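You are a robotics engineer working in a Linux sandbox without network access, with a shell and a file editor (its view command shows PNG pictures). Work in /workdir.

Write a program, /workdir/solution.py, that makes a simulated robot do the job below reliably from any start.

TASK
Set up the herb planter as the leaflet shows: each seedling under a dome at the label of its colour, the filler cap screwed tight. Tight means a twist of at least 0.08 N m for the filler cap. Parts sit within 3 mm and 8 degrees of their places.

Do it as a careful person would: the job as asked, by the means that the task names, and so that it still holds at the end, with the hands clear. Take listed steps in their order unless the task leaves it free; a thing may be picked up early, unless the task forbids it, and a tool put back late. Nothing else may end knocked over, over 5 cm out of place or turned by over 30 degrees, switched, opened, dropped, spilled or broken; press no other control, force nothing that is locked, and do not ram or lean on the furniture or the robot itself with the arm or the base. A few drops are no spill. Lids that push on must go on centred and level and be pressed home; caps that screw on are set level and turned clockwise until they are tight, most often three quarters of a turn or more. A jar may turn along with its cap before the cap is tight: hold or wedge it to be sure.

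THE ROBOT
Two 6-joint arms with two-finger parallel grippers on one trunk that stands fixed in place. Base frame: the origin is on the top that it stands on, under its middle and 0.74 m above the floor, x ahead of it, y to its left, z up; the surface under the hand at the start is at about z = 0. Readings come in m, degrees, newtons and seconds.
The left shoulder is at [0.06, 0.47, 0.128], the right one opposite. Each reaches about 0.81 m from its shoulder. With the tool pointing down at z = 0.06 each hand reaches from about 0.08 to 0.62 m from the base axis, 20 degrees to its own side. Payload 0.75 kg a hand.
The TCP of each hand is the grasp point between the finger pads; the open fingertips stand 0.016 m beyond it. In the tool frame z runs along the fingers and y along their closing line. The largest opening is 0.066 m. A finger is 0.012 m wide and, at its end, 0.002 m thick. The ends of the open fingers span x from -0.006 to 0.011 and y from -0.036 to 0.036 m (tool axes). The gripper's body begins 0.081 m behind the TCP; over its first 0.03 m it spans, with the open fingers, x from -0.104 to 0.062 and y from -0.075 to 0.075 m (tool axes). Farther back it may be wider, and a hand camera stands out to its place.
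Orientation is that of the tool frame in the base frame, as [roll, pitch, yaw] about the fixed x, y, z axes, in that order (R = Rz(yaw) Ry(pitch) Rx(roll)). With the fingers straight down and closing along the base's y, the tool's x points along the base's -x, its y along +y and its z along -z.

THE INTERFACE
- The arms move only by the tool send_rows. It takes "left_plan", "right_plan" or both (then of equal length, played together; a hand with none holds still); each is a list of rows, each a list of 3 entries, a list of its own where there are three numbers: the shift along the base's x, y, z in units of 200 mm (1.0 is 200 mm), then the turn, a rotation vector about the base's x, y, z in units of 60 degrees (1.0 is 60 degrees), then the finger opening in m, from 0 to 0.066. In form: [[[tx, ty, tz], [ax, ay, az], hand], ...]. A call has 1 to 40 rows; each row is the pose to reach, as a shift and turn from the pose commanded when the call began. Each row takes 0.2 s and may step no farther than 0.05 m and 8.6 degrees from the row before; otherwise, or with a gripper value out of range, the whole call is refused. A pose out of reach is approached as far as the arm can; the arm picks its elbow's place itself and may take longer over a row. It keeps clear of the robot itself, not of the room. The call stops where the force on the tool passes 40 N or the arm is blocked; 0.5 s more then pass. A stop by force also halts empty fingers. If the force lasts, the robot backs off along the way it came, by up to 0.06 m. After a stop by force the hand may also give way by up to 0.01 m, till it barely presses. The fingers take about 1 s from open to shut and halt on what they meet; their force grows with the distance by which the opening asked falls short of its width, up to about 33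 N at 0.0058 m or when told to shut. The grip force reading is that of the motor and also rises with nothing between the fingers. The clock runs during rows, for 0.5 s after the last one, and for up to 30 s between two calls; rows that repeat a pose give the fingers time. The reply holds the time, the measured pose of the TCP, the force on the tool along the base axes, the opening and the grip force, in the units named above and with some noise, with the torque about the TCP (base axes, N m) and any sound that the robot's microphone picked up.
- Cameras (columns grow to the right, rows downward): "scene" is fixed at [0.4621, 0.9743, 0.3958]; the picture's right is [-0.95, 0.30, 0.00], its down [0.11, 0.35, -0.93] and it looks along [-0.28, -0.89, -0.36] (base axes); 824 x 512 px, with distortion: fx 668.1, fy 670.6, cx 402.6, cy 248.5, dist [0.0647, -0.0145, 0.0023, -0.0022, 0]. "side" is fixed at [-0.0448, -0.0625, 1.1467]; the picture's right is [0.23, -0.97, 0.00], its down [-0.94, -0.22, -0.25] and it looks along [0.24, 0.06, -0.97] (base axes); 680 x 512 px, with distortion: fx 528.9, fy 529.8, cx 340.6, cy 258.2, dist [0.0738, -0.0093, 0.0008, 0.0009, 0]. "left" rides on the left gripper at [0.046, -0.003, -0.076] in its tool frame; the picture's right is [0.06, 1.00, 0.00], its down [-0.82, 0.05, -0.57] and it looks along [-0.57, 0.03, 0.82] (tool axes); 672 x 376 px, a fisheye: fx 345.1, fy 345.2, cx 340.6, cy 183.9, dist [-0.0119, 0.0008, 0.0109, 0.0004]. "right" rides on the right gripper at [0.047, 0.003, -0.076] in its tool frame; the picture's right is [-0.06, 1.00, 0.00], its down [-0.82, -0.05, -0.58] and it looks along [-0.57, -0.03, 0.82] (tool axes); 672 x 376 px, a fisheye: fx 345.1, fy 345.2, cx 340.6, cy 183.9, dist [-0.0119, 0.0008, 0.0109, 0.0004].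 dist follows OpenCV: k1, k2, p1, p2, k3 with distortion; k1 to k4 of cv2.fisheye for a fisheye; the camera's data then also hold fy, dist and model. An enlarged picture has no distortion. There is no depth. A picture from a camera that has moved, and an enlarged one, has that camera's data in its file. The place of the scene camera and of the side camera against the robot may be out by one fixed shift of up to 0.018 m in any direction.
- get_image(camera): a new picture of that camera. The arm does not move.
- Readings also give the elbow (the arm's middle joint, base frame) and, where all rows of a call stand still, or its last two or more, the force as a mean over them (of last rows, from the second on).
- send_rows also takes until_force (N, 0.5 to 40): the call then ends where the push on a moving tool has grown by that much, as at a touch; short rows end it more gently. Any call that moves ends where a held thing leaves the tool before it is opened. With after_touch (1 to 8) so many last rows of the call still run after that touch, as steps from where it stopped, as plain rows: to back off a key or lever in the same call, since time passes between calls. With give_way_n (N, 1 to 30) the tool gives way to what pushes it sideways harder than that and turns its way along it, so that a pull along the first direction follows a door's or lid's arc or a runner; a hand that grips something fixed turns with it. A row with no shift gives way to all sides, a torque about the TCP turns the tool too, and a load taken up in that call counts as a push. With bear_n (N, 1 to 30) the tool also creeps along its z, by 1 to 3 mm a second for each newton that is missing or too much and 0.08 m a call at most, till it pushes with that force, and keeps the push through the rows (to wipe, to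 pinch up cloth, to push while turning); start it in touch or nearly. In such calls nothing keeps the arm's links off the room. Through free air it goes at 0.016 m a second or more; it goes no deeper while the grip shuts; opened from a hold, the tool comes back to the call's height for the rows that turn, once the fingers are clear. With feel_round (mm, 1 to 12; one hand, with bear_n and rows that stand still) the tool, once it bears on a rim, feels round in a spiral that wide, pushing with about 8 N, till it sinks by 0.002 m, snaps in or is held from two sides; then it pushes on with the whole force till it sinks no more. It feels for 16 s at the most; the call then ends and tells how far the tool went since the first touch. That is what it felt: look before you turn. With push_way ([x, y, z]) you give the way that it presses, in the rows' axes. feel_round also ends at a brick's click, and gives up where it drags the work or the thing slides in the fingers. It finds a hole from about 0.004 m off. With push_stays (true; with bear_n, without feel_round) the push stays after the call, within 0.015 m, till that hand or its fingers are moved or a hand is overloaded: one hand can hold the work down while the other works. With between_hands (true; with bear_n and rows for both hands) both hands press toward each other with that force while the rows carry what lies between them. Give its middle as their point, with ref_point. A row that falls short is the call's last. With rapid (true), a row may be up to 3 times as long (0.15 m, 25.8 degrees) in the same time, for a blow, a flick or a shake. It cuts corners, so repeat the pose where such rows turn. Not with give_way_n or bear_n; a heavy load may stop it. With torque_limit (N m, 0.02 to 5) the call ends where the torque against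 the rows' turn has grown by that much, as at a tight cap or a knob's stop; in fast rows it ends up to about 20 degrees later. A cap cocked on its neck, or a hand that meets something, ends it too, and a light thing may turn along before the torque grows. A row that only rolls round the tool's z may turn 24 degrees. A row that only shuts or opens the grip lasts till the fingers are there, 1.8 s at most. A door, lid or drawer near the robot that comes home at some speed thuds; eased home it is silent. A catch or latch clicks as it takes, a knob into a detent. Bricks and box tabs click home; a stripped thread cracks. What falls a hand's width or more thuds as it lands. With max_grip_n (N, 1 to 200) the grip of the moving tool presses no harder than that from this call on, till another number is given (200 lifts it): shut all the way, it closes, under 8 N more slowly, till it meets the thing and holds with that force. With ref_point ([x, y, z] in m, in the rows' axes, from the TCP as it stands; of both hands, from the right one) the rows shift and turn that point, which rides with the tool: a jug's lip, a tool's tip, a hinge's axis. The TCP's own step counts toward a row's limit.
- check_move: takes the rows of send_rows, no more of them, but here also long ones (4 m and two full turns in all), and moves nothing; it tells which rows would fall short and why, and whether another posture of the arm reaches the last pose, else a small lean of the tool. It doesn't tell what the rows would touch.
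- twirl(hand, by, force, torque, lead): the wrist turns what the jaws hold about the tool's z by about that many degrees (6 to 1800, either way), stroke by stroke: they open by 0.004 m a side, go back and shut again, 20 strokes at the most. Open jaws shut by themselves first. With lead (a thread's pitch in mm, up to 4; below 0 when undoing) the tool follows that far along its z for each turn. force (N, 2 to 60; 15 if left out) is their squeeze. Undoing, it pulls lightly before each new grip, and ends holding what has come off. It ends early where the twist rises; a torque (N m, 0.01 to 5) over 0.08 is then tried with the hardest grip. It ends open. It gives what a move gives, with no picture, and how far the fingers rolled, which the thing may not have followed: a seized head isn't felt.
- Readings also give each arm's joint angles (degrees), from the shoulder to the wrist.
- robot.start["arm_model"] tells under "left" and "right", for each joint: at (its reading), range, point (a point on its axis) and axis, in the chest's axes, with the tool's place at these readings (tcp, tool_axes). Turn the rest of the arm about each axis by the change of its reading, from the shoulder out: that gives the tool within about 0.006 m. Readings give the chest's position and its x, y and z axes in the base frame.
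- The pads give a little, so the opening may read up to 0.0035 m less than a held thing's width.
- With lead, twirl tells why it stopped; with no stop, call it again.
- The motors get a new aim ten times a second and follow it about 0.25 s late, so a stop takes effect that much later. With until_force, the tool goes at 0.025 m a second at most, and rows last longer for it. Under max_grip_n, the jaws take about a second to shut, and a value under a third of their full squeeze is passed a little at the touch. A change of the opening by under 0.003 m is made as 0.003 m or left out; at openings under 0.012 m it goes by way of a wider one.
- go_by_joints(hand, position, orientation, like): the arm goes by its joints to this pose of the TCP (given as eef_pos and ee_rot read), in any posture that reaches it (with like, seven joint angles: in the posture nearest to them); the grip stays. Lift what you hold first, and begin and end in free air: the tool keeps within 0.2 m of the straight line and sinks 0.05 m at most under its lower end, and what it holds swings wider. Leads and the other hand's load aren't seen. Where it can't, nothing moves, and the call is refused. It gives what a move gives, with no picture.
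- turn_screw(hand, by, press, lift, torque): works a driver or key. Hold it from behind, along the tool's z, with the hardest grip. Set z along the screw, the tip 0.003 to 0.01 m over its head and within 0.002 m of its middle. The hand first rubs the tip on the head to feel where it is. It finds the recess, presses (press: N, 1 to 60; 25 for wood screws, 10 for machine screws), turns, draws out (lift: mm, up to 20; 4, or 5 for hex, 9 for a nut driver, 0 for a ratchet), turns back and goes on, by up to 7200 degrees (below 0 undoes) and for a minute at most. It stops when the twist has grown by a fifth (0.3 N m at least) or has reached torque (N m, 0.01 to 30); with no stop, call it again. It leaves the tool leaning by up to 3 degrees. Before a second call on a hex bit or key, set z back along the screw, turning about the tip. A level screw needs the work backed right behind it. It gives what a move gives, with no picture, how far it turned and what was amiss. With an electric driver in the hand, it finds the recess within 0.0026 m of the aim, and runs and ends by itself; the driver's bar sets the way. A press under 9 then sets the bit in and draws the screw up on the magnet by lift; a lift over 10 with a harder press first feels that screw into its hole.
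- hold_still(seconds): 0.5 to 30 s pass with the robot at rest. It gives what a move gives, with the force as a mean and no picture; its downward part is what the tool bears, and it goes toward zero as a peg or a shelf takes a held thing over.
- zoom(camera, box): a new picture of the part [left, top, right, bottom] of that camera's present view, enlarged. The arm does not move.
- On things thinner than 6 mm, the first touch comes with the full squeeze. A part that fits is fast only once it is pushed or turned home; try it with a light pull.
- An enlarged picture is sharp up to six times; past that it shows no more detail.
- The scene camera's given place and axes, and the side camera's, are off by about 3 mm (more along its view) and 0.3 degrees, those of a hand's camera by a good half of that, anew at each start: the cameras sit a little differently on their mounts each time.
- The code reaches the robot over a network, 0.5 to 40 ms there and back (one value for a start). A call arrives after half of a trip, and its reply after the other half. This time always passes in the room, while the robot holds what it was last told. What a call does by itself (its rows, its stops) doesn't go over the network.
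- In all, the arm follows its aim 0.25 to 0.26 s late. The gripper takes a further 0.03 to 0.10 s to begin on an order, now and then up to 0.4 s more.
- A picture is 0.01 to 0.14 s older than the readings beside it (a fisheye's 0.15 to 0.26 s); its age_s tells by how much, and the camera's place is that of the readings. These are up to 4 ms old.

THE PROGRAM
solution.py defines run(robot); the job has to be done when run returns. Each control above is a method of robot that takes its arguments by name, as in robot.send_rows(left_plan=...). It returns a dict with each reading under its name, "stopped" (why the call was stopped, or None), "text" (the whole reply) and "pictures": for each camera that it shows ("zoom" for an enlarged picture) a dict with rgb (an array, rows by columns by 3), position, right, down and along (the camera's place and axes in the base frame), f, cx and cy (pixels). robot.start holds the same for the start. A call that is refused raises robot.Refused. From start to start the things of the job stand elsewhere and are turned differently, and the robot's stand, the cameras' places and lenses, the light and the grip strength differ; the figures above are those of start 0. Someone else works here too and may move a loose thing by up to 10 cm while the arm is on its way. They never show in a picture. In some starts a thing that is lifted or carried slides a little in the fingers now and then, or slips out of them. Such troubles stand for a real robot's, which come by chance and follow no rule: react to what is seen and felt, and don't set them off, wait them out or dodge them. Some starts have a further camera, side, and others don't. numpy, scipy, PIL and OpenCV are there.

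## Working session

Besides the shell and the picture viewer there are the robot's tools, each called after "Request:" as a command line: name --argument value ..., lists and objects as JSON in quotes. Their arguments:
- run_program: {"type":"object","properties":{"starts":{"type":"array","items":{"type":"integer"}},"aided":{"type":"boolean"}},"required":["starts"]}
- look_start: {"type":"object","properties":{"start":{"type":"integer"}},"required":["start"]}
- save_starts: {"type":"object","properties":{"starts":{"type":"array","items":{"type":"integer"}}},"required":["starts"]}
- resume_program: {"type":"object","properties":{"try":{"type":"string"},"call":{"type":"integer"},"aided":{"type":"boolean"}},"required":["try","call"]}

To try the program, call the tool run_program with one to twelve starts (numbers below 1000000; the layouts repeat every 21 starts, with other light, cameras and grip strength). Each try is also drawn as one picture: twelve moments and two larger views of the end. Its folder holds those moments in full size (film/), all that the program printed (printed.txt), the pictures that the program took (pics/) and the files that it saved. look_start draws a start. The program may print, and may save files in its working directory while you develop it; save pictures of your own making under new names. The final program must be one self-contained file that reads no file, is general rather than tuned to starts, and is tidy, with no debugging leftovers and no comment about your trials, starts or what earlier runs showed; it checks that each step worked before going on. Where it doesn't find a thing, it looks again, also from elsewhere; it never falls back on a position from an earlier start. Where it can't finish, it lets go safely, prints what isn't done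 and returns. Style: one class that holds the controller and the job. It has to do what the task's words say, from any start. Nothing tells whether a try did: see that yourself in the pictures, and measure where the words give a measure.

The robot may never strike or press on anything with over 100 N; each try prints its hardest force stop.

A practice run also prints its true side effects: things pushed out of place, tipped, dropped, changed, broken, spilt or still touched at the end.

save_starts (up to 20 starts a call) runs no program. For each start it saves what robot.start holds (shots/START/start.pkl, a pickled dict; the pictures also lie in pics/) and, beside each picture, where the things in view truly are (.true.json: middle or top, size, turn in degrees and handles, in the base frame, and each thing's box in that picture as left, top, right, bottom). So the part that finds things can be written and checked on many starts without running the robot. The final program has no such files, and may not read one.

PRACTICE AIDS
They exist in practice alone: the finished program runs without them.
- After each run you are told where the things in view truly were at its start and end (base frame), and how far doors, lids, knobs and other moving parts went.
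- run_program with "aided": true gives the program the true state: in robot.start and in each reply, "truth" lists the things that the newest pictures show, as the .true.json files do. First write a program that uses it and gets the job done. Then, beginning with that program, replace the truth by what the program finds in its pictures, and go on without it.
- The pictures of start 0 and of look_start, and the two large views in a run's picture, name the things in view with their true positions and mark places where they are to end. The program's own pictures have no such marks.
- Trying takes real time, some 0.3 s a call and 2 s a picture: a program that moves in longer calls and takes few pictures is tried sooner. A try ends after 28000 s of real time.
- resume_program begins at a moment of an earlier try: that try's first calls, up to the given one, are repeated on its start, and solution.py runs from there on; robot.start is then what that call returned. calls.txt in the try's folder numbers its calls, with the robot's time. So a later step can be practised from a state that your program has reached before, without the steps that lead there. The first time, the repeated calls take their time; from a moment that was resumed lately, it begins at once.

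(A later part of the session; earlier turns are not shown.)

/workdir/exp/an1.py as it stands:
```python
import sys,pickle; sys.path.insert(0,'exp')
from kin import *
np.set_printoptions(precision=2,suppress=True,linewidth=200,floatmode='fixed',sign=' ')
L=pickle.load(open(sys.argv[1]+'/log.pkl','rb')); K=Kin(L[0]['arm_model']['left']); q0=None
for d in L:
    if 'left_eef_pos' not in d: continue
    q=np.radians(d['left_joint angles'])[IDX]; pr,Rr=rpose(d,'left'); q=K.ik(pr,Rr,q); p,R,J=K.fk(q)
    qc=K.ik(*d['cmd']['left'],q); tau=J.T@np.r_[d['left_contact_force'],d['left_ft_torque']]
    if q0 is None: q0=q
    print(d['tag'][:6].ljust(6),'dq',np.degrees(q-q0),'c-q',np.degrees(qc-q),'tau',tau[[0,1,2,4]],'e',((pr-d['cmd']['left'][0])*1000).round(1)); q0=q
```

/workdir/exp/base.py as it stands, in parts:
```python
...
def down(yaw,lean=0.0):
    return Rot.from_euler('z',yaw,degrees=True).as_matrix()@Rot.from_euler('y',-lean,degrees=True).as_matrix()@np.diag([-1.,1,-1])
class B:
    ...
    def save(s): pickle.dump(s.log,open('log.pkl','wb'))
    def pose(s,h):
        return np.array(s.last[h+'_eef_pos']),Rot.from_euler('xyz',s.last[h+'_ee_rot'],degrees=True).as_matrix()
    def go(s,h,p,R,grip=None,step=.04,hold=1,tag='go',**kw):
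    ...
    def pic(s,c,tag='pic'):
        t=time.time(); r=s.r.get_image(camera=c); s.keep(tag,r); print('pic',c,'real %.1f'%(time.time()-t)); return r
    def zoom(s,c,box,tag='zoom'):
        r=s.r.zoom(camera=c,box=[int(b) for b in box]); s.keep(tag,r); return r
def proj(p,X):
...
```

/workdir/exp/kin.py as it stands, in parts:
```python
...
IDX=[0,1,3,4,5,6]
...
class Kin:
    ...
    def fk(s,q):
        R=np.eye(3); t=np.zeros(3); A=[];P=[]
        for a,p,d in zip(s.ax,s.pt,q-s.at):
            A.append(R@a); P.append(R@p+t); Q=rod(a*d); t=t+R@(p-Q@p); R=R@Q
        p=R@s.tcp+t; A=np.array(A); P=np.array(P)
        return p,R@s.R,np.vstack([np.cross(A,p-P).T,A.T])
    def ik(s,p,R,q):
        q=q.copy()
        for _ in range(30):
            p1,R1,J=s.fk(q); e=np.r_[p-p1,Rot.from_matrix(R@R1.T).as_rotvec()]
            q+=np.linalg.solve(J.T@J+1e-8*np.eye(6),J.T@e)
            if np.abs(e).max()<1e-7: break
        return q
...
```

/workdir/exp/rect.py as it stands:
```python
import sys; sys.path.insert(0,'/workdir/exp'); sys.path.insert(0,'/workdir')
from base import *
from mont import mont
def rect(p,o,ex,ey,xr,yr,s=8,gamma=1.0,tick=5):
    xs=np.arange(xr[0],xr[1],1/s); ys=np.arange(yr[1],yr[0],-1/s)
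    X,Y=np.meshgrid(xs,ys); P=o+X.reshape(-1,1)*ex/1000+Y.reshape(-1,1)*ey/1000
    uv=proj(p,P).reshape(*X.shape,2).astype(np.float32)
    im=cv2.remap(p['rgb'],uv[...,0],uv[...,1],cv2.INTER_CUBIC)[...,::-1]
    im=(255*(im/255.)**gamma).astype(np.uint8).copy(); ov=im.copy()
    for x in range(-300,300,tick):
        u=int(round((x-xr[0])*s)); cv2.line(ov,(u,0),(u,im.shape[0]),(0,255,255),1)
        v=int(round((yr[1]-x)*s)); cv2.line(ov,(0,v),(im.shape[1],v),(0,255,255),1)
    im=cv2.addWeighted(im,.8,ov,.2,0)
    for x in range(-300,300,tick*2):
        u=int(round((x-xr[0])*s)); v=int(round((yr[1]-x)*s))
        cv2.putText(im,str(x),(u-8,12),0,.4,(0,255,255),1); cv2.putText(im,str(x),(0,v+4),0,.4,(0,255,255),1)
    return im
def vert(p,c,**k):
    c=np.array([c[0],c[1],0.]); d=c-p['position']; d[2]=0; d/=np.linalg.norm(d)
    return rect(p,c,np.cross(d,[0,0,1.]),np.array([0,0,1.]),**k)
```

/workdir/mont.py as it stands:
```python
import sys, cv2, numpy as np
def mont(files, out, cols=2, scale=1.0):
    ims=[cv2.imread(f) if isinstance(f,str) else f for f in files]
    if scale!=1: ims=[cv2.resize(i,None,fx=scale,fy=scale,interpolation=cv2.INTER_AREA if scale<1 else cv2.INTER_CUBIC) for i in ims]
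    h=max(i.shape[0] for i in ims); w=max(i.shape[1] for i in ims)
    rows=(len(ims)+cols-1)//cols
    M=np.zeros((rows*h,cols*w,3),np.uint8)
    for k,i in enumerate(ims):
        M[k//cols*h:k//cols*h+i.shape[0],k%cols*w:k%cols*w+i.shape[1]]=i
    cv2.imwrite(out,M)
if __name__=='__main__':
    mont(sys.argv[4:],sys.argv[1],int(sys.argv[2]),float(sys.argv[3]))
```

```bash
cd /workdir; python3 exp/an1.py $(ls -d runs/* | tail -1)
```

```text
start  dq [ 0.00  0.00  0.00  0.00  0.00  0.00] c-q [-0.00 -0.00  0.00 -0.00  0.00 -0.00] tau [-0.05 -0.13 -0.38 -0.10] e [ 0.00  0.00  0.00]
A      dq [ 34.68   6.37   5.66  -0.05 -12.03  -5.02] c-q [ 0.10  0.45 -0.45  0.08 -0.50 -0.20] tau [-0.55  1.42  5.15  2.92] e [-2.50  3.40  0.20]
A hold dq [ 0.02 -0.01 -0.03 -0.01 -0.16  0.02] c-q [ 0.07  0.46 -0.42  0.09 -0.34 -0.22] tau [-0.33  0.41  3.42  2.31] e [-2.10  2.90  0.40]
A hold dq [ 0.00 -0.04  0.00 -0.00 -0.06  0.00] c-q [ 0.07  0.49 -0.42  0.09 -0.28 -0.22] tau [-0.28  0.20  3.11  2.23] e [-2.00  2.80  0.60]
A hold dq [ 0.01  0.04 -0.06 -0.00  0.02 -0.09] c-q [ 0.06  0.45 -0.36  0.09 -0.30 -0.14] tau [-0.34  0.27  2.81  1.94] e [-1.90  2.60  0.70]
A hold dq [ 0.01  0.01 -0.01  0.00  0.00  0.01] c-q [ 0.04  0.44 -0.34  0.09 -0.30 -0.15] tau [-0.18  0.27  2.77  1.97] e [-1.90  2.50  0.70]
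B      dq [ 10.39  14.98  -0.37   0.10 -14.61   0.40] c-q [ 0.27  0.69 -1.30 -0.01  0.41  0.07] tau [-0.18  0.89  4.13  2.72] e [-1.40  4.90 -1.90]
B hold dq [ 0.06  0.02 -0.13 -0.01  0.00  0.06] c-q [ 0.21  0.67 -1.17 -0.01  0.41  0.01] tau [-0.04  0.35  3.29  2.35] e [-1.40  4.20 -1.40]
B hold dq [ 0.02  0.02 -0.07 -0.01 -0.05  0.02] c-q [ 0.18  0.64 -1.10 -0.00  0.46 -0.02] tau [-0.16  0.02  2.42  1.91] e [-1.20  3.70 -1.20]
B stil dq [-0.06  0.01 -0.03  0.10 -0.08 -0.07] c-q [ 0.24  0.64 -1.07 -0.10  0.54  0.06] tau [-0.19  0.00  2.08  1.63] e [-0.90  3.40 -1.10]
step   dq [ 0.42  0.17 -0.05 -0.08  0.19  0.44] c-q [ 0.07  0.72 -0.77  0.24  0.61 -0.13] tau [-0.12 -0.25  1.49  0.98] e [-0.00  2.20  1.00]
step   dq [ 0.23  0.33  0.00  0.25  0.35  0.18] c-q [ 0.09  0.64 -0.53  0.24  0.51 -0.06] tau [ 0.00 -0.82  0.20  0.36] e [ 0.60  1.60  1.70]
step   dq [ 0.43  0.21  0.01  0.14  0.27  0.30] c-q [-0.09  0.68 -0.29  0.34  0.49 -0.11] tau [-0.59 -1.73 -2.05 -0.65] e [ 0.50  0.30  3.10]
step   dq [-0.01  0.31  0.08  0.46  0.28  0.01] c-q [ 0.18  0.62 -0.12  0.14  0.46  0.13] tau [-0.21 -2.45 -2.61 -0.83] e [ 1.80  0.30  3.50]
step   dq [ 0.39  0.49  0.26  0.23  0.64  0.36] c-q [ 0.03  0.38 -0.13  0.16  0.08  0.02] tau [-0.28 -1.16  0.37  0.65] e [ 0.40  0.80  1.90]
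step   dq [ 0.27  0.11  0.28  0.24 -0.11  0.22] c-q [ 0.02  0.52 -0.16  0.16  0.44  0.05] tau [-0.01 -1.78 -1.52 -0.40] e [ 0.90 -0.10  2.60]
step   dq [ 0.19  0.21  0.30  0.49  0.24  0.11] c-q [ 0.08  0.56 -0.21 -0.07  0.44  0.19] tau [-0.46 -1.56 -1.35 -0.38] e [ 0.50 -0.20  2.60]
step   dq [ 0.27  0.21  0.17  0.08  0.31  0.26] c-q [ 0.06  0.60 -0.13  0.09  0.38  0.17] tau [-0.26 -2.35 -2.56 -0.65] e [ 0.90 -0.10  3.30]
step   dq [ 0.21  0.18  0.57  0.31  0.12  0.15] c-q [ 0.10  0.67 -0.45  0.04  0.50  0.27] tau [ 0.16 -0.89  0.19  0.38] e [ 0.40  0.90  2.20]
step   dq [ 0.18  0.07  0.29  0.16  0.02  0.16] c-q [ 0.17  0.85 -0.49  0.13  0.73  0.36] tau [-0.21 -2.24 -2.44 -0.56] e [ 1.30  0.80  3.00]
step   dq [-0.01  0.13 -0.02 -0.17  0.21  0.02] c-q [-0.07  0.47 -0.72  0.05  0.27  0.10] tau [-0.19  0.57  3.41  1.91] e [-1.70  2.00 -0.30]
step   dq [-0.24 -0.05 -0.11 -0.15 -0.02 -0.22] c-q [-0.08  0.27 -0.87 -0.05  0.05  0.06] tau [ 0.15  0.95  3.13  1.85] e [-2.90  2.90 -2.20]
step   dq [-0.15  0.08 -0.22 -0.13 -0.15 -0.03] c-q [-0.18 -0.06 -0.90 -0.17 -0.05 -0.16] tau [ 0.66  1.46  4.00  2.21] e [-4.00  2.60 -4.60]
step   dq [-0.19 -0.02 -0.21 -0.35 -0.03 -0.14] c-q [-0.24 -0.29 -0.93 -0.07 -0.27 -0.27] tau [ 0.41  2.10  4.52  2.29] e [-4.60  3.30 -6.30]
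step   dq [-0.25  0.00 -0.06 -0.18 -0.63 -0.22] c-q [-0.24 -0.54 -1.13 -0.13  0.11 -0.30] tau [ 0.07  2.18  3.35  1.43] e [-4.50  2.70 -9.10]
step   dq [-0.28 -0.02 -0.50 -0.27 -0.05 -0.13] c-q [-0.22 -0.77 -0.88 -0.11 -0.08 -0.42] tau [ 0.26  2.55  3.50  1.17] e [-4.00  2.30 -9.50]
step   dq [-0.23 -0.04 -0.34 -0.28 -0.20 -0.28] c-q [-0.24 -0.98 -0.79 -0.08 -0.13 -0.38] tau [ 0.13  2.51  3.61  1.29] e [ -3.80   2.00 -10.60]
step   dq [-0.27 -0.04 -0.19 -0.20 -0.66 -0.44] c-q [-0.22 -1.20 -0.85 -0.14  0.28 -0.20] tau [ 0.08  2.13  0.28 -0.79] e [ -3.10   0.90 -12.50]
step   dq [-0.36  0.03 -0.42 -0.34  0.12 -0.30] c-q [-0.11 -1.47 -0.68 -0.04 -0.09 -0.15] tau [-0.00  2.58  1.93  0.04] e [ -2.40   1.80 -13.60]
step   dq [-0.15 -0.24 -0.04 -0.15 -0.41 -0.13] c-q [-0.20 -1.48 -0.89 -0.14  0.07 -0.27] tau [ 0.34  3.20  2.23  0.00] e [ -3.40   1.40 -14.80]
step   dq [-0.38 -0.18 -0.37 -0.05 -0.05 -0.27] c-q [-0.08 -1.55 -0.77 -0.35 -0.13 -0.26] tau [ 0.34  3.33  2.69  0.26] e [ -3.30   1.50 -14.70]
step   dq [-0.21 -0.60 -0.01 -0.38 -0.57 -0.73] c-q [-0.12 -1.20 -1.00 -0.21  0.20  0.23] tau [ 0.18  2.20  0.90 -0.27] e [ -3.20   1.60 -13.60]
step   dq [-0.16 -0.03 -0.43 -0.33 -0.03 -0.09] c-q [-0.21 -1.43 -0.82 -0.14 -0.03  0.07] tau [ 0.47  3.54  2.82  0.06] e [ -3.30   1.10 -14.40]
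step   dq [-0.34 -0.12 -0.26 -0.02 -0.12 -0.34] c-q [-0.12 -1.56 -0.81 -0.37 -0.15  0.16] tau [ 0.36  3.19  2.93  0.61] e [ -3.60   1.10 -15.30]
step   dq [-0.23 -0.33 -0.16 -0.33 -0.50 -0.16] c-q [-0.14 -1.48 -0.90 -0.29  0.10  0.06] tau [ 0.63  2.98  1.74 -0.01] e [ -3.10   0.80 -15.30]
step   dq [-0.20 -0.26 -0.39 -0.42 -0.05 -0.11] c-q [-0.19 -1.47 -0.76 -0.11 -0.10 -0.08] tau [ 0.49  2.21  1.08 -0.14] e [ -2.90   0.90 -14.60]
step   dq [ 0.02 -0.06  0.02 -0.01 -0.17  0.02] c-q [ 0.05 -1.17 -0.53  0.14  0.31  0.15] tau [-0.54  0.49 -2.27 -1.62] e [  0.40   0.80 -11.10]
step   dq [ 0.23 -0.02  0.02  0.20  0.20  0.18] c-q [ 0.07 -0.89 -0.31  0.19  0.36  0.22] tau [-0.14 -0.04 -2.44 -1.98] e [ 1.20  0.20 -7.90]
step   dq [ 0.18 -0.02  0.06  0.41  0.15  0.09] c-q [ 0.14 -0.62 -0.12  0.03  0.46  0.38] tau [-0.20 -1.23 -3.90 -2.45] e [ 1.80 -0.50 -5.00]
step   dq [ 0.27 -0.01  0.34  0.31  0.26  0.60] c-q [ 0.12 -0.36 -0.21 -0.03  0.46  0.03] tau [-0.17 -1.46 -4.00 -2.36] e [ 1.10 -0.20 -3.60]
step   dq [ 0.20  0.03  0.26  0.33  0.20  0.14] c-q [ 0.17 -0.15 -0.22 -0.10  0.51  0.14] tau [-0.05 -1.30 -3.21 -1.72] e [ 1.20 -0.20 -2.10]
step   dq [ 0.36  0.01  0.30  0.02  0.20  0.36] c-q [ 0.06  0.09 -0.26  0.12  0.56  0.03] tau [-0.20 -1.54 -3.24 -1.68] e [ 1.10 -0.10 -0.70]
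step   dq [ 0.32 -0.04  0.12  0.23  0.41  0.37] c-q [-0.01  0.39 -0.13  0.14  0.40 -0.09] tau [-0.01 -1.73 -2.77 -1.27] e [ 0.70 -0.20  2.00]
step   dq [ 0.23  0.03  0.31  0.14  0.15  0.21] c-q [ 0.01  0.61 -0.19  0.26  0.50 -0.05] tau [-0.33 -2.09 -2.80 -1.14] e [ 1.10  0.10  3.20]
step   dq [ 0.00  0.30  0.24  0.57  0.32 -0.10] c-q [ 0.26  0.55 -0.19 -0.06  0.43  0.30] tau [-0.29 -1.54 -1.06 -0.22] e [ 1.50  0.60  2.80]
step   dq [ 0.35  0.12  0.43  0.15  0.03  0.33] c-q [ 0.15  0.68 -0.37  0.04  0.65  0.23] tau [-0.26 -2.18 -2.91 -0.94] e [ 1.10  0.40  2.70]
step   dq [ 0.29  0.58  0.02  0.22  0.88  0.17] c-q [ 0.11  0.35 -0.14  0.07  0.01  0.31] tau [-0.45 -0.48  0.64  0.57] e [ 0.40  1.10  1.70]
step   dq [ 0.22  0.21  0.10  0.24 -0.03  0.18] c-q [ 0.13  0.39  0.01  0.08  0.30  0.38] tau [-0.26 -1.93 -1.84 -0.46] e [ 1.50 -0.10  2.60]
big    dq [ 2.12  2.01 -1.24  1.75  2.10  2.42] c-q [ 0.01  0.38 -0.75  0.32  0.19 -0.04] tau [-0.21  1.75  5.83  2.91] e [-0.60  3.10 -1.00]
big    dq [ 1.98  1.87 -1.73  2.09  1.69  2.03] c-q [ 0.03  0.52 -1.02  0.24  0.50 -0.07] tau [ 0.12  1.41  5.30  2.79] e [-0.70  3.20 -1.40]
big    dq [-1.76 -0.07  0.99 -1.78 -1.38 -1.85] c-q [-0.21 -1.41 -0.00  0.02 -0.12 -0.22] tau [-0.03 -0.56 -5.32 -3.24] e [-1.30 -0.50 -9.60]
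big    dq [-2.11 -2.02  2.09 -1.66 -2.13 -2.43] c-q [-0.10 -1.39 -0.10 -0.32  0.01  0.21] tau [-0.01 -0.45 -5.29 -3.24] e [-1.60 -0.90 -9.90]
big    dq [-1.83 -2.07  2.00 -2.23 -1.98 -1.44] c-q [-0.28 -1.32 -0.09 -0.09 -0.01 -0.35] tau [-0.14 -0.38 -5.24 -3.21] e [-1.80 -1.20 -9.40]
big    dq [ 1.73  0.12 -1.08  1.81  1.65  1.51] c-q [-0.00  0.56 -1.01  0.10  0.35  0.14] tau [-0.01  1.16  5.41  2.89] e [-1.90  3.20 -1.20]
big    dq [ 1.97  2.02 -2.14  1.86  2.08  2.15] c-q [ 0.03  0.54 -0.87  0.24  0.26 -0.01] tau [-0.41  1.53  5.57  2.86] e [-0.90  3.30 -0.50]
big    dq [-1.67 -0.02  0.68 -1.61 -1.34 -1.79] c-q [-0.30 -1.44  0.45 -0.15 -0.39 -0.22] tau [ 0.20 -0.54 -5.28 -3.17] e [-1.50 -2.30 -7.50]
big    dq [ 1.67  0.23 -0.91  1.66  1.66  1.89] c-q [ 0.04  0.33 -0.64  0.19 -0.05 -0.11] tau [ 0.02  1.59  5.69  2.90] e [-1.00  3.20 -0.70]
slow u dq [ 0.09  0.02 -5.37  0.04  6.54  0.44] c-q [-0.05 -1.02 -1.16  0.13  0.62 -0.11] tau [-0.07  2.73  3.14  0.46] e [ -0.90   1.60 -12.70]
slow d dq [-0.04 -0.03  4.76  0.00 -6.64 -0.20] c-q [-0.01  0.35 -0.03  0.15  0.05 -0.35] tau [-0.41 -1.73 -2.90 -0.88] e [ 0.40  0.30  2.20]
slow u dq [ 0.08  0.02 -5.20 -0.04  6.89  0.16] c-q [-0.09 -1.01 -0.72  0.16  0.37 -0.07] tau [-0.19  2.99  3.72  0.71] e [ -0.50   0.70 -10.50]
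slow d dq [-0.05 -0.08  5.40  0.05 -6.94 -0.13] c-q [-0.04  0.40 -0.24  0.13  0.10 -0.38] tau [-0.11 -1.89 -2.87 -0.76] e [-0.30  0.80  1.60]
slow u dq [ 0.02  0.02 -5.22  0.04  6.81  0.09] c-q [-0.06 -0.95 -0.90  0.06  0.50 -0.04] tau [ 0.10  2.35  2.23  0.04] e [ -0.80   0.90 -11.00]
slow d dq [-0.00 -0.01  5.04 -0.06 -6.73 -0.17] c-q [-0.06  0.39 -0.06  0.16  0.03 -0.31] tau [-0.05 -1.64 -2.56 -0.63] e [-0.00  0.30  2.40]
```

```bash
cd /workdir
cat exp/base.py exp/kin.py > solution.py; cat >> solution.py <<'E'
def run(robot):
    b=B(robot); rng=np.random.default_rng(1)
    T={t['name']:t for t in b.truth}
    b.go('right',[.3,-.5,.28],down(0)); b.go('left',[.3,.45,.25],down(0))
    p=robot.start['pictures']['scene']
    def gz():
        u,v=proj(p,b.pose('left')[0]+[0,0,.07])[0]; b.zoom('scene',[max(0,u-200),max(0,v-130),u+200,max(0,v-130)+260],tag='grip')
    if abs(T['planter tank']['centre'][1]-.074)<.002:
        b.go('left',[.27,.42,.13],down(-19)); gz(); b.go('left',[.27,.42,.13],down(71)); gz(); b.go('left',[.27,.42,.13],down(71),grip=0,hold=6); gz()
        b.go('left',[.4,.6,.25],down(90,0),grip=.066)
        for g in (.066,.05,.034,.014,0):
            b.go('left',*b.cmd['left'],grip=g,hold=6); b.pic('left',tag='finger')
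        b.go('left',[.3,.45,.25],down(0),grip=.066)
    c=(np.array(T['planter deck']['centre'])*2+T['planter tank']['centre'])/3
    for h,s in (('left',1),('right',-1)):
        K=Kin(robot.start['arm_model'][h]); n=0
        while n<22:
            yaw=rng.uniform(-140,60)*s; lean=rng.uniform(-25,30); z=rng.uniform(.14,.3)
            R=down(yaw,lean); look=R@np.array([-.4,0,.92]); P=c+np.r_[rng.uniform(-.06,.06,2),0]-look/abs(look[2])*z; P[2]=z
            if P[0]>.42 or P[0]<.12 or s*P[1]<-.12 or (s*P[1]>.22 and z<.22): continue
            q=K.ik(P,R,np.radians(b.last[h+'_joint angles'])[IDX]); d=np.degrees(q)
            if np.linalg.norm(K.fk(q)[0]-P)>1e-4 or not(35<d[2]<150) or abs(d[5])>160 or not 25<d[4]<118: continue
            b.go(h,P,R,hold=2); b.pic(h,tag='cal'); n+=1
        b.go(h,[.3,.45*s,.3],down(0))
    b.save()
E
```

```text
(no output)
```

Request:
run_program --starts '[0,12,8]' --aided true

```text
start 0: the program ran to its end; ended at 142 s after 110 calls; force stops 0; side effects: none; picture: runs/006_start0/film.png
truly, at the start (base frame, m): planter tank middle [0.218, 0.074, 0.035], turned -94.0 degrees; level float middle [0.525, -0.233, 0.045], turned 39.0 degrees; planter deck middle [0.384, 0.065, 0.021], turned -91.0 degrees; planting cup middle [0.071, 0.277, 0.024], turned -131.0 degrees; basil seedling middle [0.31, 0.299, 0.044], turned -90.0 degrees; seedling dome middle [0.275, -0.158, 0.035], turned -106.0 degrees; planting cup middle [0.178, 0.311, 0.024], turned 155.0 degrees; shiso seedling middle [0.328, 0.536, 0.04], turned -144.0 degrees; seedling dome middle [0.171, -0.136, 0.035], turned -81.0 degrees; planting cup middle [0.217, 0.411, 0.024], turned 12.0 degrees; chive seedling middle [0.31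, 0.45, 0.044], turned -136.0 degrees; seedling dome middle [0.051, -0.32, 0.035], turned -74.0 degrees; lamp post middle [0.289, -0.376, 0.084], turned -126.0 degrees; lamp hood middle [0.423, 0.374, 0.015], turned -91.0 degrees; filler cap middle [0.367, -0.197, 0.008], turned -136.0 degrees; post holder middle [0.289, -0.376, 0.014], turned -126.0 degrees
truly, at the end (base frame, m): planter tank middle [0.218, 0.074, 0.035], turned -94.0 degrees; level float middle [0.525, -0.233, 0.045], turned 39.0 degrees; planter deck middle [0.384, 0.065, 0.021], turned -91.0 degrees; planting cup middle [0.071, 0.277, 0.024], turned -131.0 degrees; basil seedling middle [0.31, 0.299, 0.044], turned -90.0 degrees; seedling dome middle [0.275, -0.158, 0.035], turned -106.0 degrees; planting cup middle [0.178, 0.311, 0.024], turned 155.0 degrees; shiso seedling middle [0.328, 0.536, 0.04], turned -144.0 degrees; seedling dome middle [0.171, -0.136, 0.035], turned -81.0 degrees; planting cup middle [0.217, 0.411, 0.024], turned 12.0 degrees; chive seedling middle [0.31, 0.45, 0.044], turned -136.0 degrees; seedling dome middle [0.051, -0.32, 0.035], turned -74.0 degrees; lamp post middle [0.289, -0.376, 0.084], turned -126.0 degrees; lamp hood middle [0.423, 0.374, 0.015], turned -91.0 degrees; filler cap middle [0.367, -0.197, 0.008], turned -136.0 degrees; post holder middle [0.289, -0.376, 0.014], turned -126.0 degrees
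al 1.2
pic right real 2.6
go right t 96.5 err mm [ 0.9 -0.   2.9] deg [ 0.6  0.4 -0.1] F [-0.4, 2.0, 4.0] None [] real 1.6
pic right real 2.9
go right t 100.5 err mm [ 1.3 -2.3 -2.2] deg [-1.1 -0.7  0.1] F [-13.5, -29.5, -9.1] None [] real 2.3
pic right real 2.7
go right t 103.1 err mm [ 0.8  1.7 -9.3] deg [-1.2 -0.3 -0.4] F [0.5, 15.4, 4.1] None [] real 1.6
pic right real 2.0
go right t 105.4 err mm [-1.8 -1.6 -2.8] deg [-0.1  0.5 -0.2] F [-12.8, -17.3, -10.3] None [] real 1.2
pic right real 2.1
go right t 108.0 err mm [ 1.3  2.9 -3.7] deg [-0.8 -0.8 -0. ] F [0.2, 9.9, 2.3] None [] real 1.2
pic right real 2.4
go right t 110.1 err mm [-0.9 -1.8 -1.2] deg [ 0.2 -0.1 -0.1] F [-8.1, -16.3, -10.0] None [] real 1.2
pic right real 1.8
go right t 112.9 err mm [-2.  -2.5 -1.8] deg [-0.   1.3 -0.2] F [-13.3, -17.3, -6.9] None [] real 1.2
pic right real 1.8
go right t 115.0 err mm [  2.6   1.9 -14.3] deg [-1.4  1.7  0.1] F [-0.6, -2.6, -9.7] None [] real 1.3
pic right real 2.1
go right t 116.8 err mm [-1.7 -2.  -1.9] deg [-0.2  0.9 -0.3] F [-12.3, -15.5, -5.6] None [] real 0.9
pic right real 1.5
go right t 118.8 err mm [ 2.3  1.9 -1.6] deg [0.2 0.6 0.2] F [9.6, 8.8, 4.4] None [] real 1.1
pic right real 1.5
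go right t 121.2 err mm [ 1.8 -1.3 -1. ] deg [-0.4 -0.3 -0.1] F [-9.7, -22.0, -12.2] None [] real 1.1
pic right real 2.0
go right t 122.9 err mm [  1.4  -0.2 -12.5] deg [-1.2  0.7 -0.6] F [9.7, 18.9, 4.4] None [] real 0.9
pic right real 1.6
go right t 125.3 err mm [1.7 2.8 1.8] deg [0.3 0.3 0.1] F [7.1, 6.8, 5.3] None [] real 1.1
pic right real 1.3
go right t 127.5 err mm [ 1.5 -1.6 -0.3] deg [-0.  -0.4 -0. ] F [-9.6, -23.4, -12.1] None [] real 0.9
pic right real 1.4
go right t 128.8 err mm [ -0.3   2.4 -14.1] deg [-1.5  0.4 -0.1] F [9.8, 20.6, 6.6] None [] real 0.7
pic right real 1.9
go right t 130.8 err mm [ 2.3  2.6 -4.7] deg [-0.4  0.8  0. ] F [7.6, 12.0, 5.8] None [] real 1.1
pic right real 1.5
go right t 133.3 err mm [ 1.  -3.5 -2.3] deg [-0.5 -0.7 -0.1] F [1.6, -16.2, -5.2] None [] real 1.3
pic right real 1.5
go right t 135.5 err mm [ 0.7  2.1 -8.3] deg [-1.2  0.5  0. ] F [-3.3, -5.8, -10.2] None [] real 1.3
pic right real 1.5
go right t 137.3 err mm [-0.8 -0.   3.6] deg [ 0.6 -0.2  0. ] F [2.0, 4.4, 6.4] None [] real 1.0
pic right real 1.9
go right t 139.0 err mm [ 0.  -4.2 -1.5] deg [-0.1 -0.5 -0.1] F [-2.7, -14.7, -5.4] None [] real 1.0
pic right real 1.5
go right t 141.9 err mm [-1.6 -1.   1. ] deg [-0.1 -0.3 -0. ] F [-9.6, 0.1, -11.8] None [] real 1.6

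start 12: the program ran to its end; ended at 113 s after 92 calls; force stops 0; side effects: none; picture: runs/006_start12/film.png
truly, at the start (base frame, m): planter tank middle [0.232, -0.067, 0.035], turned 93.0 degrees; level float middle [0.328, -0.253, 0.045], turned 31.0 degrees; planter deck middle [0.402, -0.055, 0.021], turned 90.0 degrees; planting cup middle [0.054, 0.187, 0.024], turned 149.0 degrees; basil seedling middle [0.376, 0.176, 0.044], turned -90.0 degrees; seedling dome middle [0.219, -0.286, 0.035], turned -27.0 degrees; planting cup middle [0.075, 0.087, 0.024], turned 28.0 degrees; shiso seedling middle [0.169, 0.361, 0.04], turned -115.0 degrees; seedling dome middle [0.317, -0.331, 0.035], turned -155.0 degrees; planting cup middle [0.153, 0.219, 0.024], turned 69.0 degrees; chive seedling middle [0.376, 0.251, 0.044], turned -20.0 degrees; seedling dome middle [0.236, -0.434, 0.035], turned 168.0 degrees; lamp post middle [0.38, -0.491, 0.084], turned -106.0 degrees; lamp hood middle [0.633, 0.259, 0.015], turned -96.0 degrees; filler cap middle [0.449, -0.391, 0.008], turned 89.0 degrees; seedling holder middle [0.376, 0.251, 0.012], turned -90.0 degrees
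truly, at the end (base frame, m): planter tank middle [0.232, -0.067, 0.035], turned 93.0 degrees; level float middle [0.328, -0.253, 0.045], turned 31.0 degrees; planter deck middle [0.402, -0.055, 0.021], turned 90.0 degrees; planting cup middle [0.054, 0.187, 0.024], turned 149.0 degrees; basil seedling middle [0.376, 0.176, 0.044], turned -90.0 degrees; seedling dome middle [0.219, -0.286, 0.035], turned -27.0 degrees; planting cup middle [0.075, 0.087, 0.024], turned 28.0 degrees; shiso seedling middle [0.169, 0.361, 0.04], turned -115.0 degrees; seedling dome middle [0.317, -0.331, 0.035], turned -155.0 degrees; planting cup middle [0.153, 0.219, 0.024], turned 69.0 degrees; chive seedling middle [0.376, 0.251, 0.044], turned -20.0 degrees; seedling dome middle [0.236, -0.434, 0.035], turned 168.0 degrees; lamp post middle [0.38, -0.491, 0.084], turned -106.0 degrees; lamp hood middle [0.633, 0.259, 0.015], turned -96.0 degrees; filler cap middle [0.449, -0.391, 0.008], turned 89.0 degrees; post holder middle [0.38, -0.491, 0.014], turned -106.0 degrees
None [] real 0.9
pic right real 1.8
go right t 65.1 err mm [-0.8 -2.  -0.1] deg [-0.  -0.1  0.3] F [-11.7, -15.5, -7.8] None [] real 1.4
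pic right real 1.6
go right t 67.2 err mm [  1.7   1.3 -13.4] deg [-2.2 -0.   0.2] F [5.0, 8.4, -1.2] None [] real 0.9
pic right real 1.8
go right t 68.9 err mm [-0.9 -0.9  0.4] deg [-0.2 -0.6 -0.7] F [-16.1, -17.4, -5.8] None [] real 0.7
pic right real 1.4
go right t 72.3 err mm [-0.6 -1.4 -4.1] deg [-0.7  1.8  0.3] F [8.9, 10.8, 3.7] None [] real 1.7
pic right real 1.9
go right t 74.3 err mm [-0.9 -2.6  2.9] deg [ 0.3  0.9 -0.4] F [-11.2, -14.7, -10.3] None [] real 1.0
pic right real 1.4
go right t 75.7 err mm [-0.2 -4.   2.6] deg [-0.1  1.1 -0. ] F [-10.0, -16.4, -8.3] None [] real 0.8
pic right real 1.6
go right t 77.7 err mm [ 0.9 -1.9 -4.2] deg [-0.8  0.9  0.4] F [6.9, 12.3, 3.1] None [] real 0.9
pic right real 1.7
go right t 79.2 err mm [-3.6 -4.2  1.8] deg [0.4 0.4 0.2] F [-6.4, -11.5, -6.9] None [] real 0.9
pic right real 1.6
go right t 80.8 err mm [ 3.   2.7 -2.7] deg [-0.2  1.2  0.1] F [8.9, 11.3, 4.1] None [] real 1.0
pic right real 1.4
go right t 83.2 err mm [-1.2 -0.3  6.3] deg [ 1.1 -0.2  0.5] F [0.7, -1.7, 3.0] None [] real 1.2
pic right real 2.0
go right t 85.0 err mm [-1.8 -1.8  1.7] deg [ 0.4 -0.3  0. ] F [-7.5, -12.1, -4.8] None [] real 1.3
pic right real 1.6
go right t 89.0 err mm [-2.5 -2.  -1.1] deg [-0.7  1.8 -0.6] F [-14.2, -22.0, -5.4] None [] real 2.4
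pic right real 2.4
go right t 90.7 err mm [  1.6   0.4 -11.3] deg [-1.3  3.  -0.2] F [14.8, 13.3, 5.4] None [] real 1.1
pic right real 1.7
go right t 93.3 err mm [ 0.2  0.3 -3.9] deg [-0.4  0.9  0.4] F [7.0, 10.4, 5.3] None [] real 1.4
pic right real 2.1
go right t 95.3 err mm [-0.1  1.3 -0.1] deg [0.4 0.1 0.3] F [-14.8, -20.1, -14.1] None [] real 1.1
pic right real 2.3
go right t 97.5 err mm [-0.4  0.9 -4.4] deg [-0.8  1.6  0.1] F [9.5, 11.8, 2.7] None [] real 1.2
pic right real 1.5
go right t 99.5 err mm [-1.3 -3.1  0.1] deg [ 0.1  1.4 -0.4] F [-12.5, -14.6, -6.2] None [] real 1.5
pic right real 1.4
go right t 102.7 err mm [  0.9  -2.  -10.8] deg [-1.3  0.7  0.3] F [7.4, 16.2, 2.7] None [] real 1.9
pic right real 2.0
go right t 105.0 err mm [-1.7 -2.5 -0.4] deg [-0.5 -0.8  0.4] F [-6.2, -13.0, -2.0] None [] real 1.4
pic right real 1.5
go right t 109.2 err mm [  1.4   0.4 -11.4] deg [-1.1  2.5  0.1] F [5.1, 5.4, -3.8] None [] real 2.1
pic right real 2.0
go right t 112.6 err mm [ 2.5  0.5 -3.4] deg [0.8 1.1 0.7] F [2.9, 1.2, -7.6] None [] real 1.6

start 8: the program ran to its end; ended at 120 s after 92 calls; force stops 0; side effects: none; picture: runs/006_start8/film.png
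truly, at the start (base frame, m): planter tank middle [0.193, 0.01, 0.035], turned -71.0 degrees; level float middle [0.326, -0.294, 0.045], turned -144.0 degrees; planter deck middle [0.417, 0.016, 0.021], turned -93.0 degrees; planting cup middle [0.139, 0.237, 0.024], turned 119.0 degrees; basil seedling middle [0.376, 0.266, 0.044], turned -92.0 degrees; seedling dome middle [0.233, -0.239, 0.035], turned -84.0 degrees; planting cup middle [0.166, 0.333, 0.024], turned 19.0 degrees; shiso seedling middle [0.326, 0.501, 0.04], turned 160.0 degrees; seedling dome middle [0.043, -0.292, 0.035], turned 76.0 degrees; planting cup middle [0.273, 0.241, 0.024], turned -115.0 degrees; chive seedling middle [0.378, 0.341, 0.044], turned -22.0 degrees; seedling dome middle [0.366, -0.43, 0.035], turned 169.0 degrees; lamp post middle [0.464, -0.343, 0.084], turned -73.0 degrees; lamp hood middle [0.562, 0.316, 0.015], turned -168.0 degrees; filler cap middle [0.395, -0.23, 0.008], turned -59.0 degrees; seedling holder middle [0.378, 0.341, 0.012], turned -92.0 degrees
truly, at the end (base frame, m): planter tank middle [0.193, 0.01, 0.035], turned -71.0 degrees; level float middle [0.326, -0.294, 0.045], turned -144.0 degrees; planter deck middle [0.417, 0.016, 0.021], turned -93.0 degrees; planting cup middle [0.139, 0.237, 0.024], turned 119.0 degrees; basil seedling middle [0.376, 0.266, 0.044], turned -92.0 degrees; seedling dome middle [0.233, -0.239, 0.035], turned -84.0 degrees; planting cup middle [0.166, 0.333, 0.024], turned 19.0 degrees; shiso seedling middle [0.326, 0.501, 0.04], turned 160.0 degrees; seedling dome middle [0.043, -0.292, 0.035], turned 76.0 degrees; planting cup middle [0.273, 0.241, 0.024], turned -115.0 degrees; chive seedling middle [0.378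, 0.341, 0.044], turned -22.0 degrees; seedling dome middle [0.366, -0.43, 0.035], turned 169.0 degrees; lamp post middle [0.464, -0.343, 0.084], turned -73.0 degrees; lamp hood middle [0.562, 0.316, 0.015], turned -168.0 degrees; filler cap middle [0.395, -0.23, 0.008], turned -59.0 degrees; seedling holder middle [0.378, 0.341, 0.012], turned -92.0 degrees
[] real 1.9
pic right real 1.6
go right t 73.0 err mm [  2.1   1.5 -11.4] deg [-1.   1.5 -0.2] F [1.0, -0.3, -8.0] None [] real 1.4
pic right real 2.0
go right t 74.8 err mm [-1.5 -4.  -1.1] deg [-0.1  0.7 -0.3] F [-10.5, -13.2, -3.0] None [] real 0.9
pic right real 1.7
go right t 77.6 err mm [ 0.5 -1.5 -0.3] deg [-0.5 -0.5  0.2] F [-6.7, -21.3, -10.8] None [] real 1.7
pic right real 1.5
go right t 79.2 err mm [  1.5   4.6 -11.1] deg [-1.4  0.2 -0.1] F [9.2, 18.5, 4.8] None [] real 1.0
pic right real 2.1
go right t 81.1 err mm [ 1.8  0.  -9.7] deg [-1.5  0.4 -0.6] F [9.2, 14.9, 2.5] None [] real 1.1
pic right real 1.5
go right t 83.5 err mm [3.6 1.  1.1] deg [ 0.2  0.2 -0.5] F [8.2, 5.1, 4.3] None [] real 1.9
pic right real 1.6
go right t 85.7 err mm [ 1.1 -3.8  0.7] deg [-0.3 -0.5  0.3] F [-7.9, -16.1, -9.3] None [] real 1.2
pic right real 2.5
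go right t 87.1 err mm [ -1.    2.1 -11.1] deg [-1.8  0.4  0.1] F [9.3, 16.7, 4.3] None [] real 0.9
pic right real 1.6
go right t 89.1 err mm [ 0.9  1.5 -2.3] deg [-0.1  0.5 -0.1] F [9.1, 9.7, 5.6] None [] real 1.5
pic right real 1.7
go right t 91.0 err mm [ 0.9 -1.8  0.1] deg [ 0.3  0.4 -0.4] F [-9.5, -14.9, -7.0] None [] real 1.1
pic right real 2.5
go right t 94.4 err mm [  1.6   1.2 -12.8] deg [-2.3  0.   0. ] F [12.2, 22.4, 8.6] None [] real 1.9
pic right real 1.6
go right t 96.4 err mm [-1.2  0.5 -1. ] deg [-0.4 -0.5 -0.1] F [-14.9, -22.5, -11.5] None [] real 1.3
pic right real 1.9
go right t 99.4 err mm [  0.9   2.9 -15.1] deg [-1.2  1.3 -0.2] F [1.5, 3.5, -3.2] None [] real 2.2
pic right real 1.4
go right t 102.6 err mm [ 1.1 -0.1  0.2] deg [-0.6 -0.6 -0.1] F [-9.6, -17.4, -11.9] None [] real 2.0
pic right real 1.9
go right t 104.6 err mm [ 4.1  3.5 -3.6] deg [-1.1  0.  -0.5] F [7.6, 12.2, 8.8] None [] real 1.3
pic right real 1.3
go right t 108.5 err mm [ 0.9 -1.4 -2. ] deg [-1.9 -0.3 -0. ] F [-8.7, -28.4, -10.5] None [] real 2.3
pic right real 2.2
go right t 111.8 err mm [-1.8  1.8 -6.7] deg [-1.2 -0.2 -0.1] F [3.1, 14.7, 2.3] None [] real 1.8
pic right real 1.6
go right t 113.3 err mm [-2.1 -1.4 -0.1] deg [-0.2 -0.5  0.1] F [-7.3, -14.7, -7.2] None [] real 1.0
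pic right real 1.4
go right t 115.0 err mm [ 1.7  3.5 -5.8] deg [-0.5  0.1 -0.2] F [7.8, 13.6, 5.9] None [] real 1.2
pic right real 1.8
go right t 117.3 err mm [ 0.1 -0.6  5.1] deg [ 0.2 -0.7 -0.2] F [1.6, -1.4, 2.0] None [] real 1.3
pic right real 1.4
go right t 120.1 err mm [-1.8  0.3  2.6] deg [-0.5 -0.5 -0. ] F [-9.4, 1.0, -10.5] None [] real 1.2
```

```bash
cd /workdir; ls runs; python3 - <<'E'
import sys; sys.path.insert(0,'exp')
from rect import *
import glob
L=pickle.load(open(glob.glob('runs/*_start0')[0].replace(glob.glob('runs/*_start0')[0],sorted(glob.glob('runs/*_start0'))[-1])+'/log.pkl','rb'))
ims=[];last=None
for d in L:
    if 'left_eef_pos' in d: last=d
    if d['tag']=='grip': ims.append(vert(d['pictures']['zoom'],last['left_eef_pos'],xr=(-120,120),yr=(100,330),s=2.6,gamma=.5,tick=10)); print(last['left_eef_pos'],last['left_ee_rot'])
for d in L:
    if 'left_eef_pos' in d: last=d
    if d['tag']=='finger': ims.append((255*(d['pictures']['left']['rgb'][...,::-1]/255.)**.6).astype(np.uint8)); print(last['left_grip_width'],last['left_grasp_force'])
mont(ims[:3],'tmp/a.png',3); mont(ims[3:],'tmp/b.png',2)
E
```

```text
002_start0
003_start0
004_start5
005_start0
006_start0
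006_start12
006_start8
[0.2688, 0.4218, 0.1307] [-179.7, -0.2, 161.3]
[0.2674, 0.4208, 0.1305] [179.4, 0.8, -109.2]
[0.2676, 0.4208, 0.1307] [179.4, 0.8, -109.2]
0.0661 0.0
0.0499 0.0
0.0339 0.0
0.0139 0.2
0.0 25.4
```

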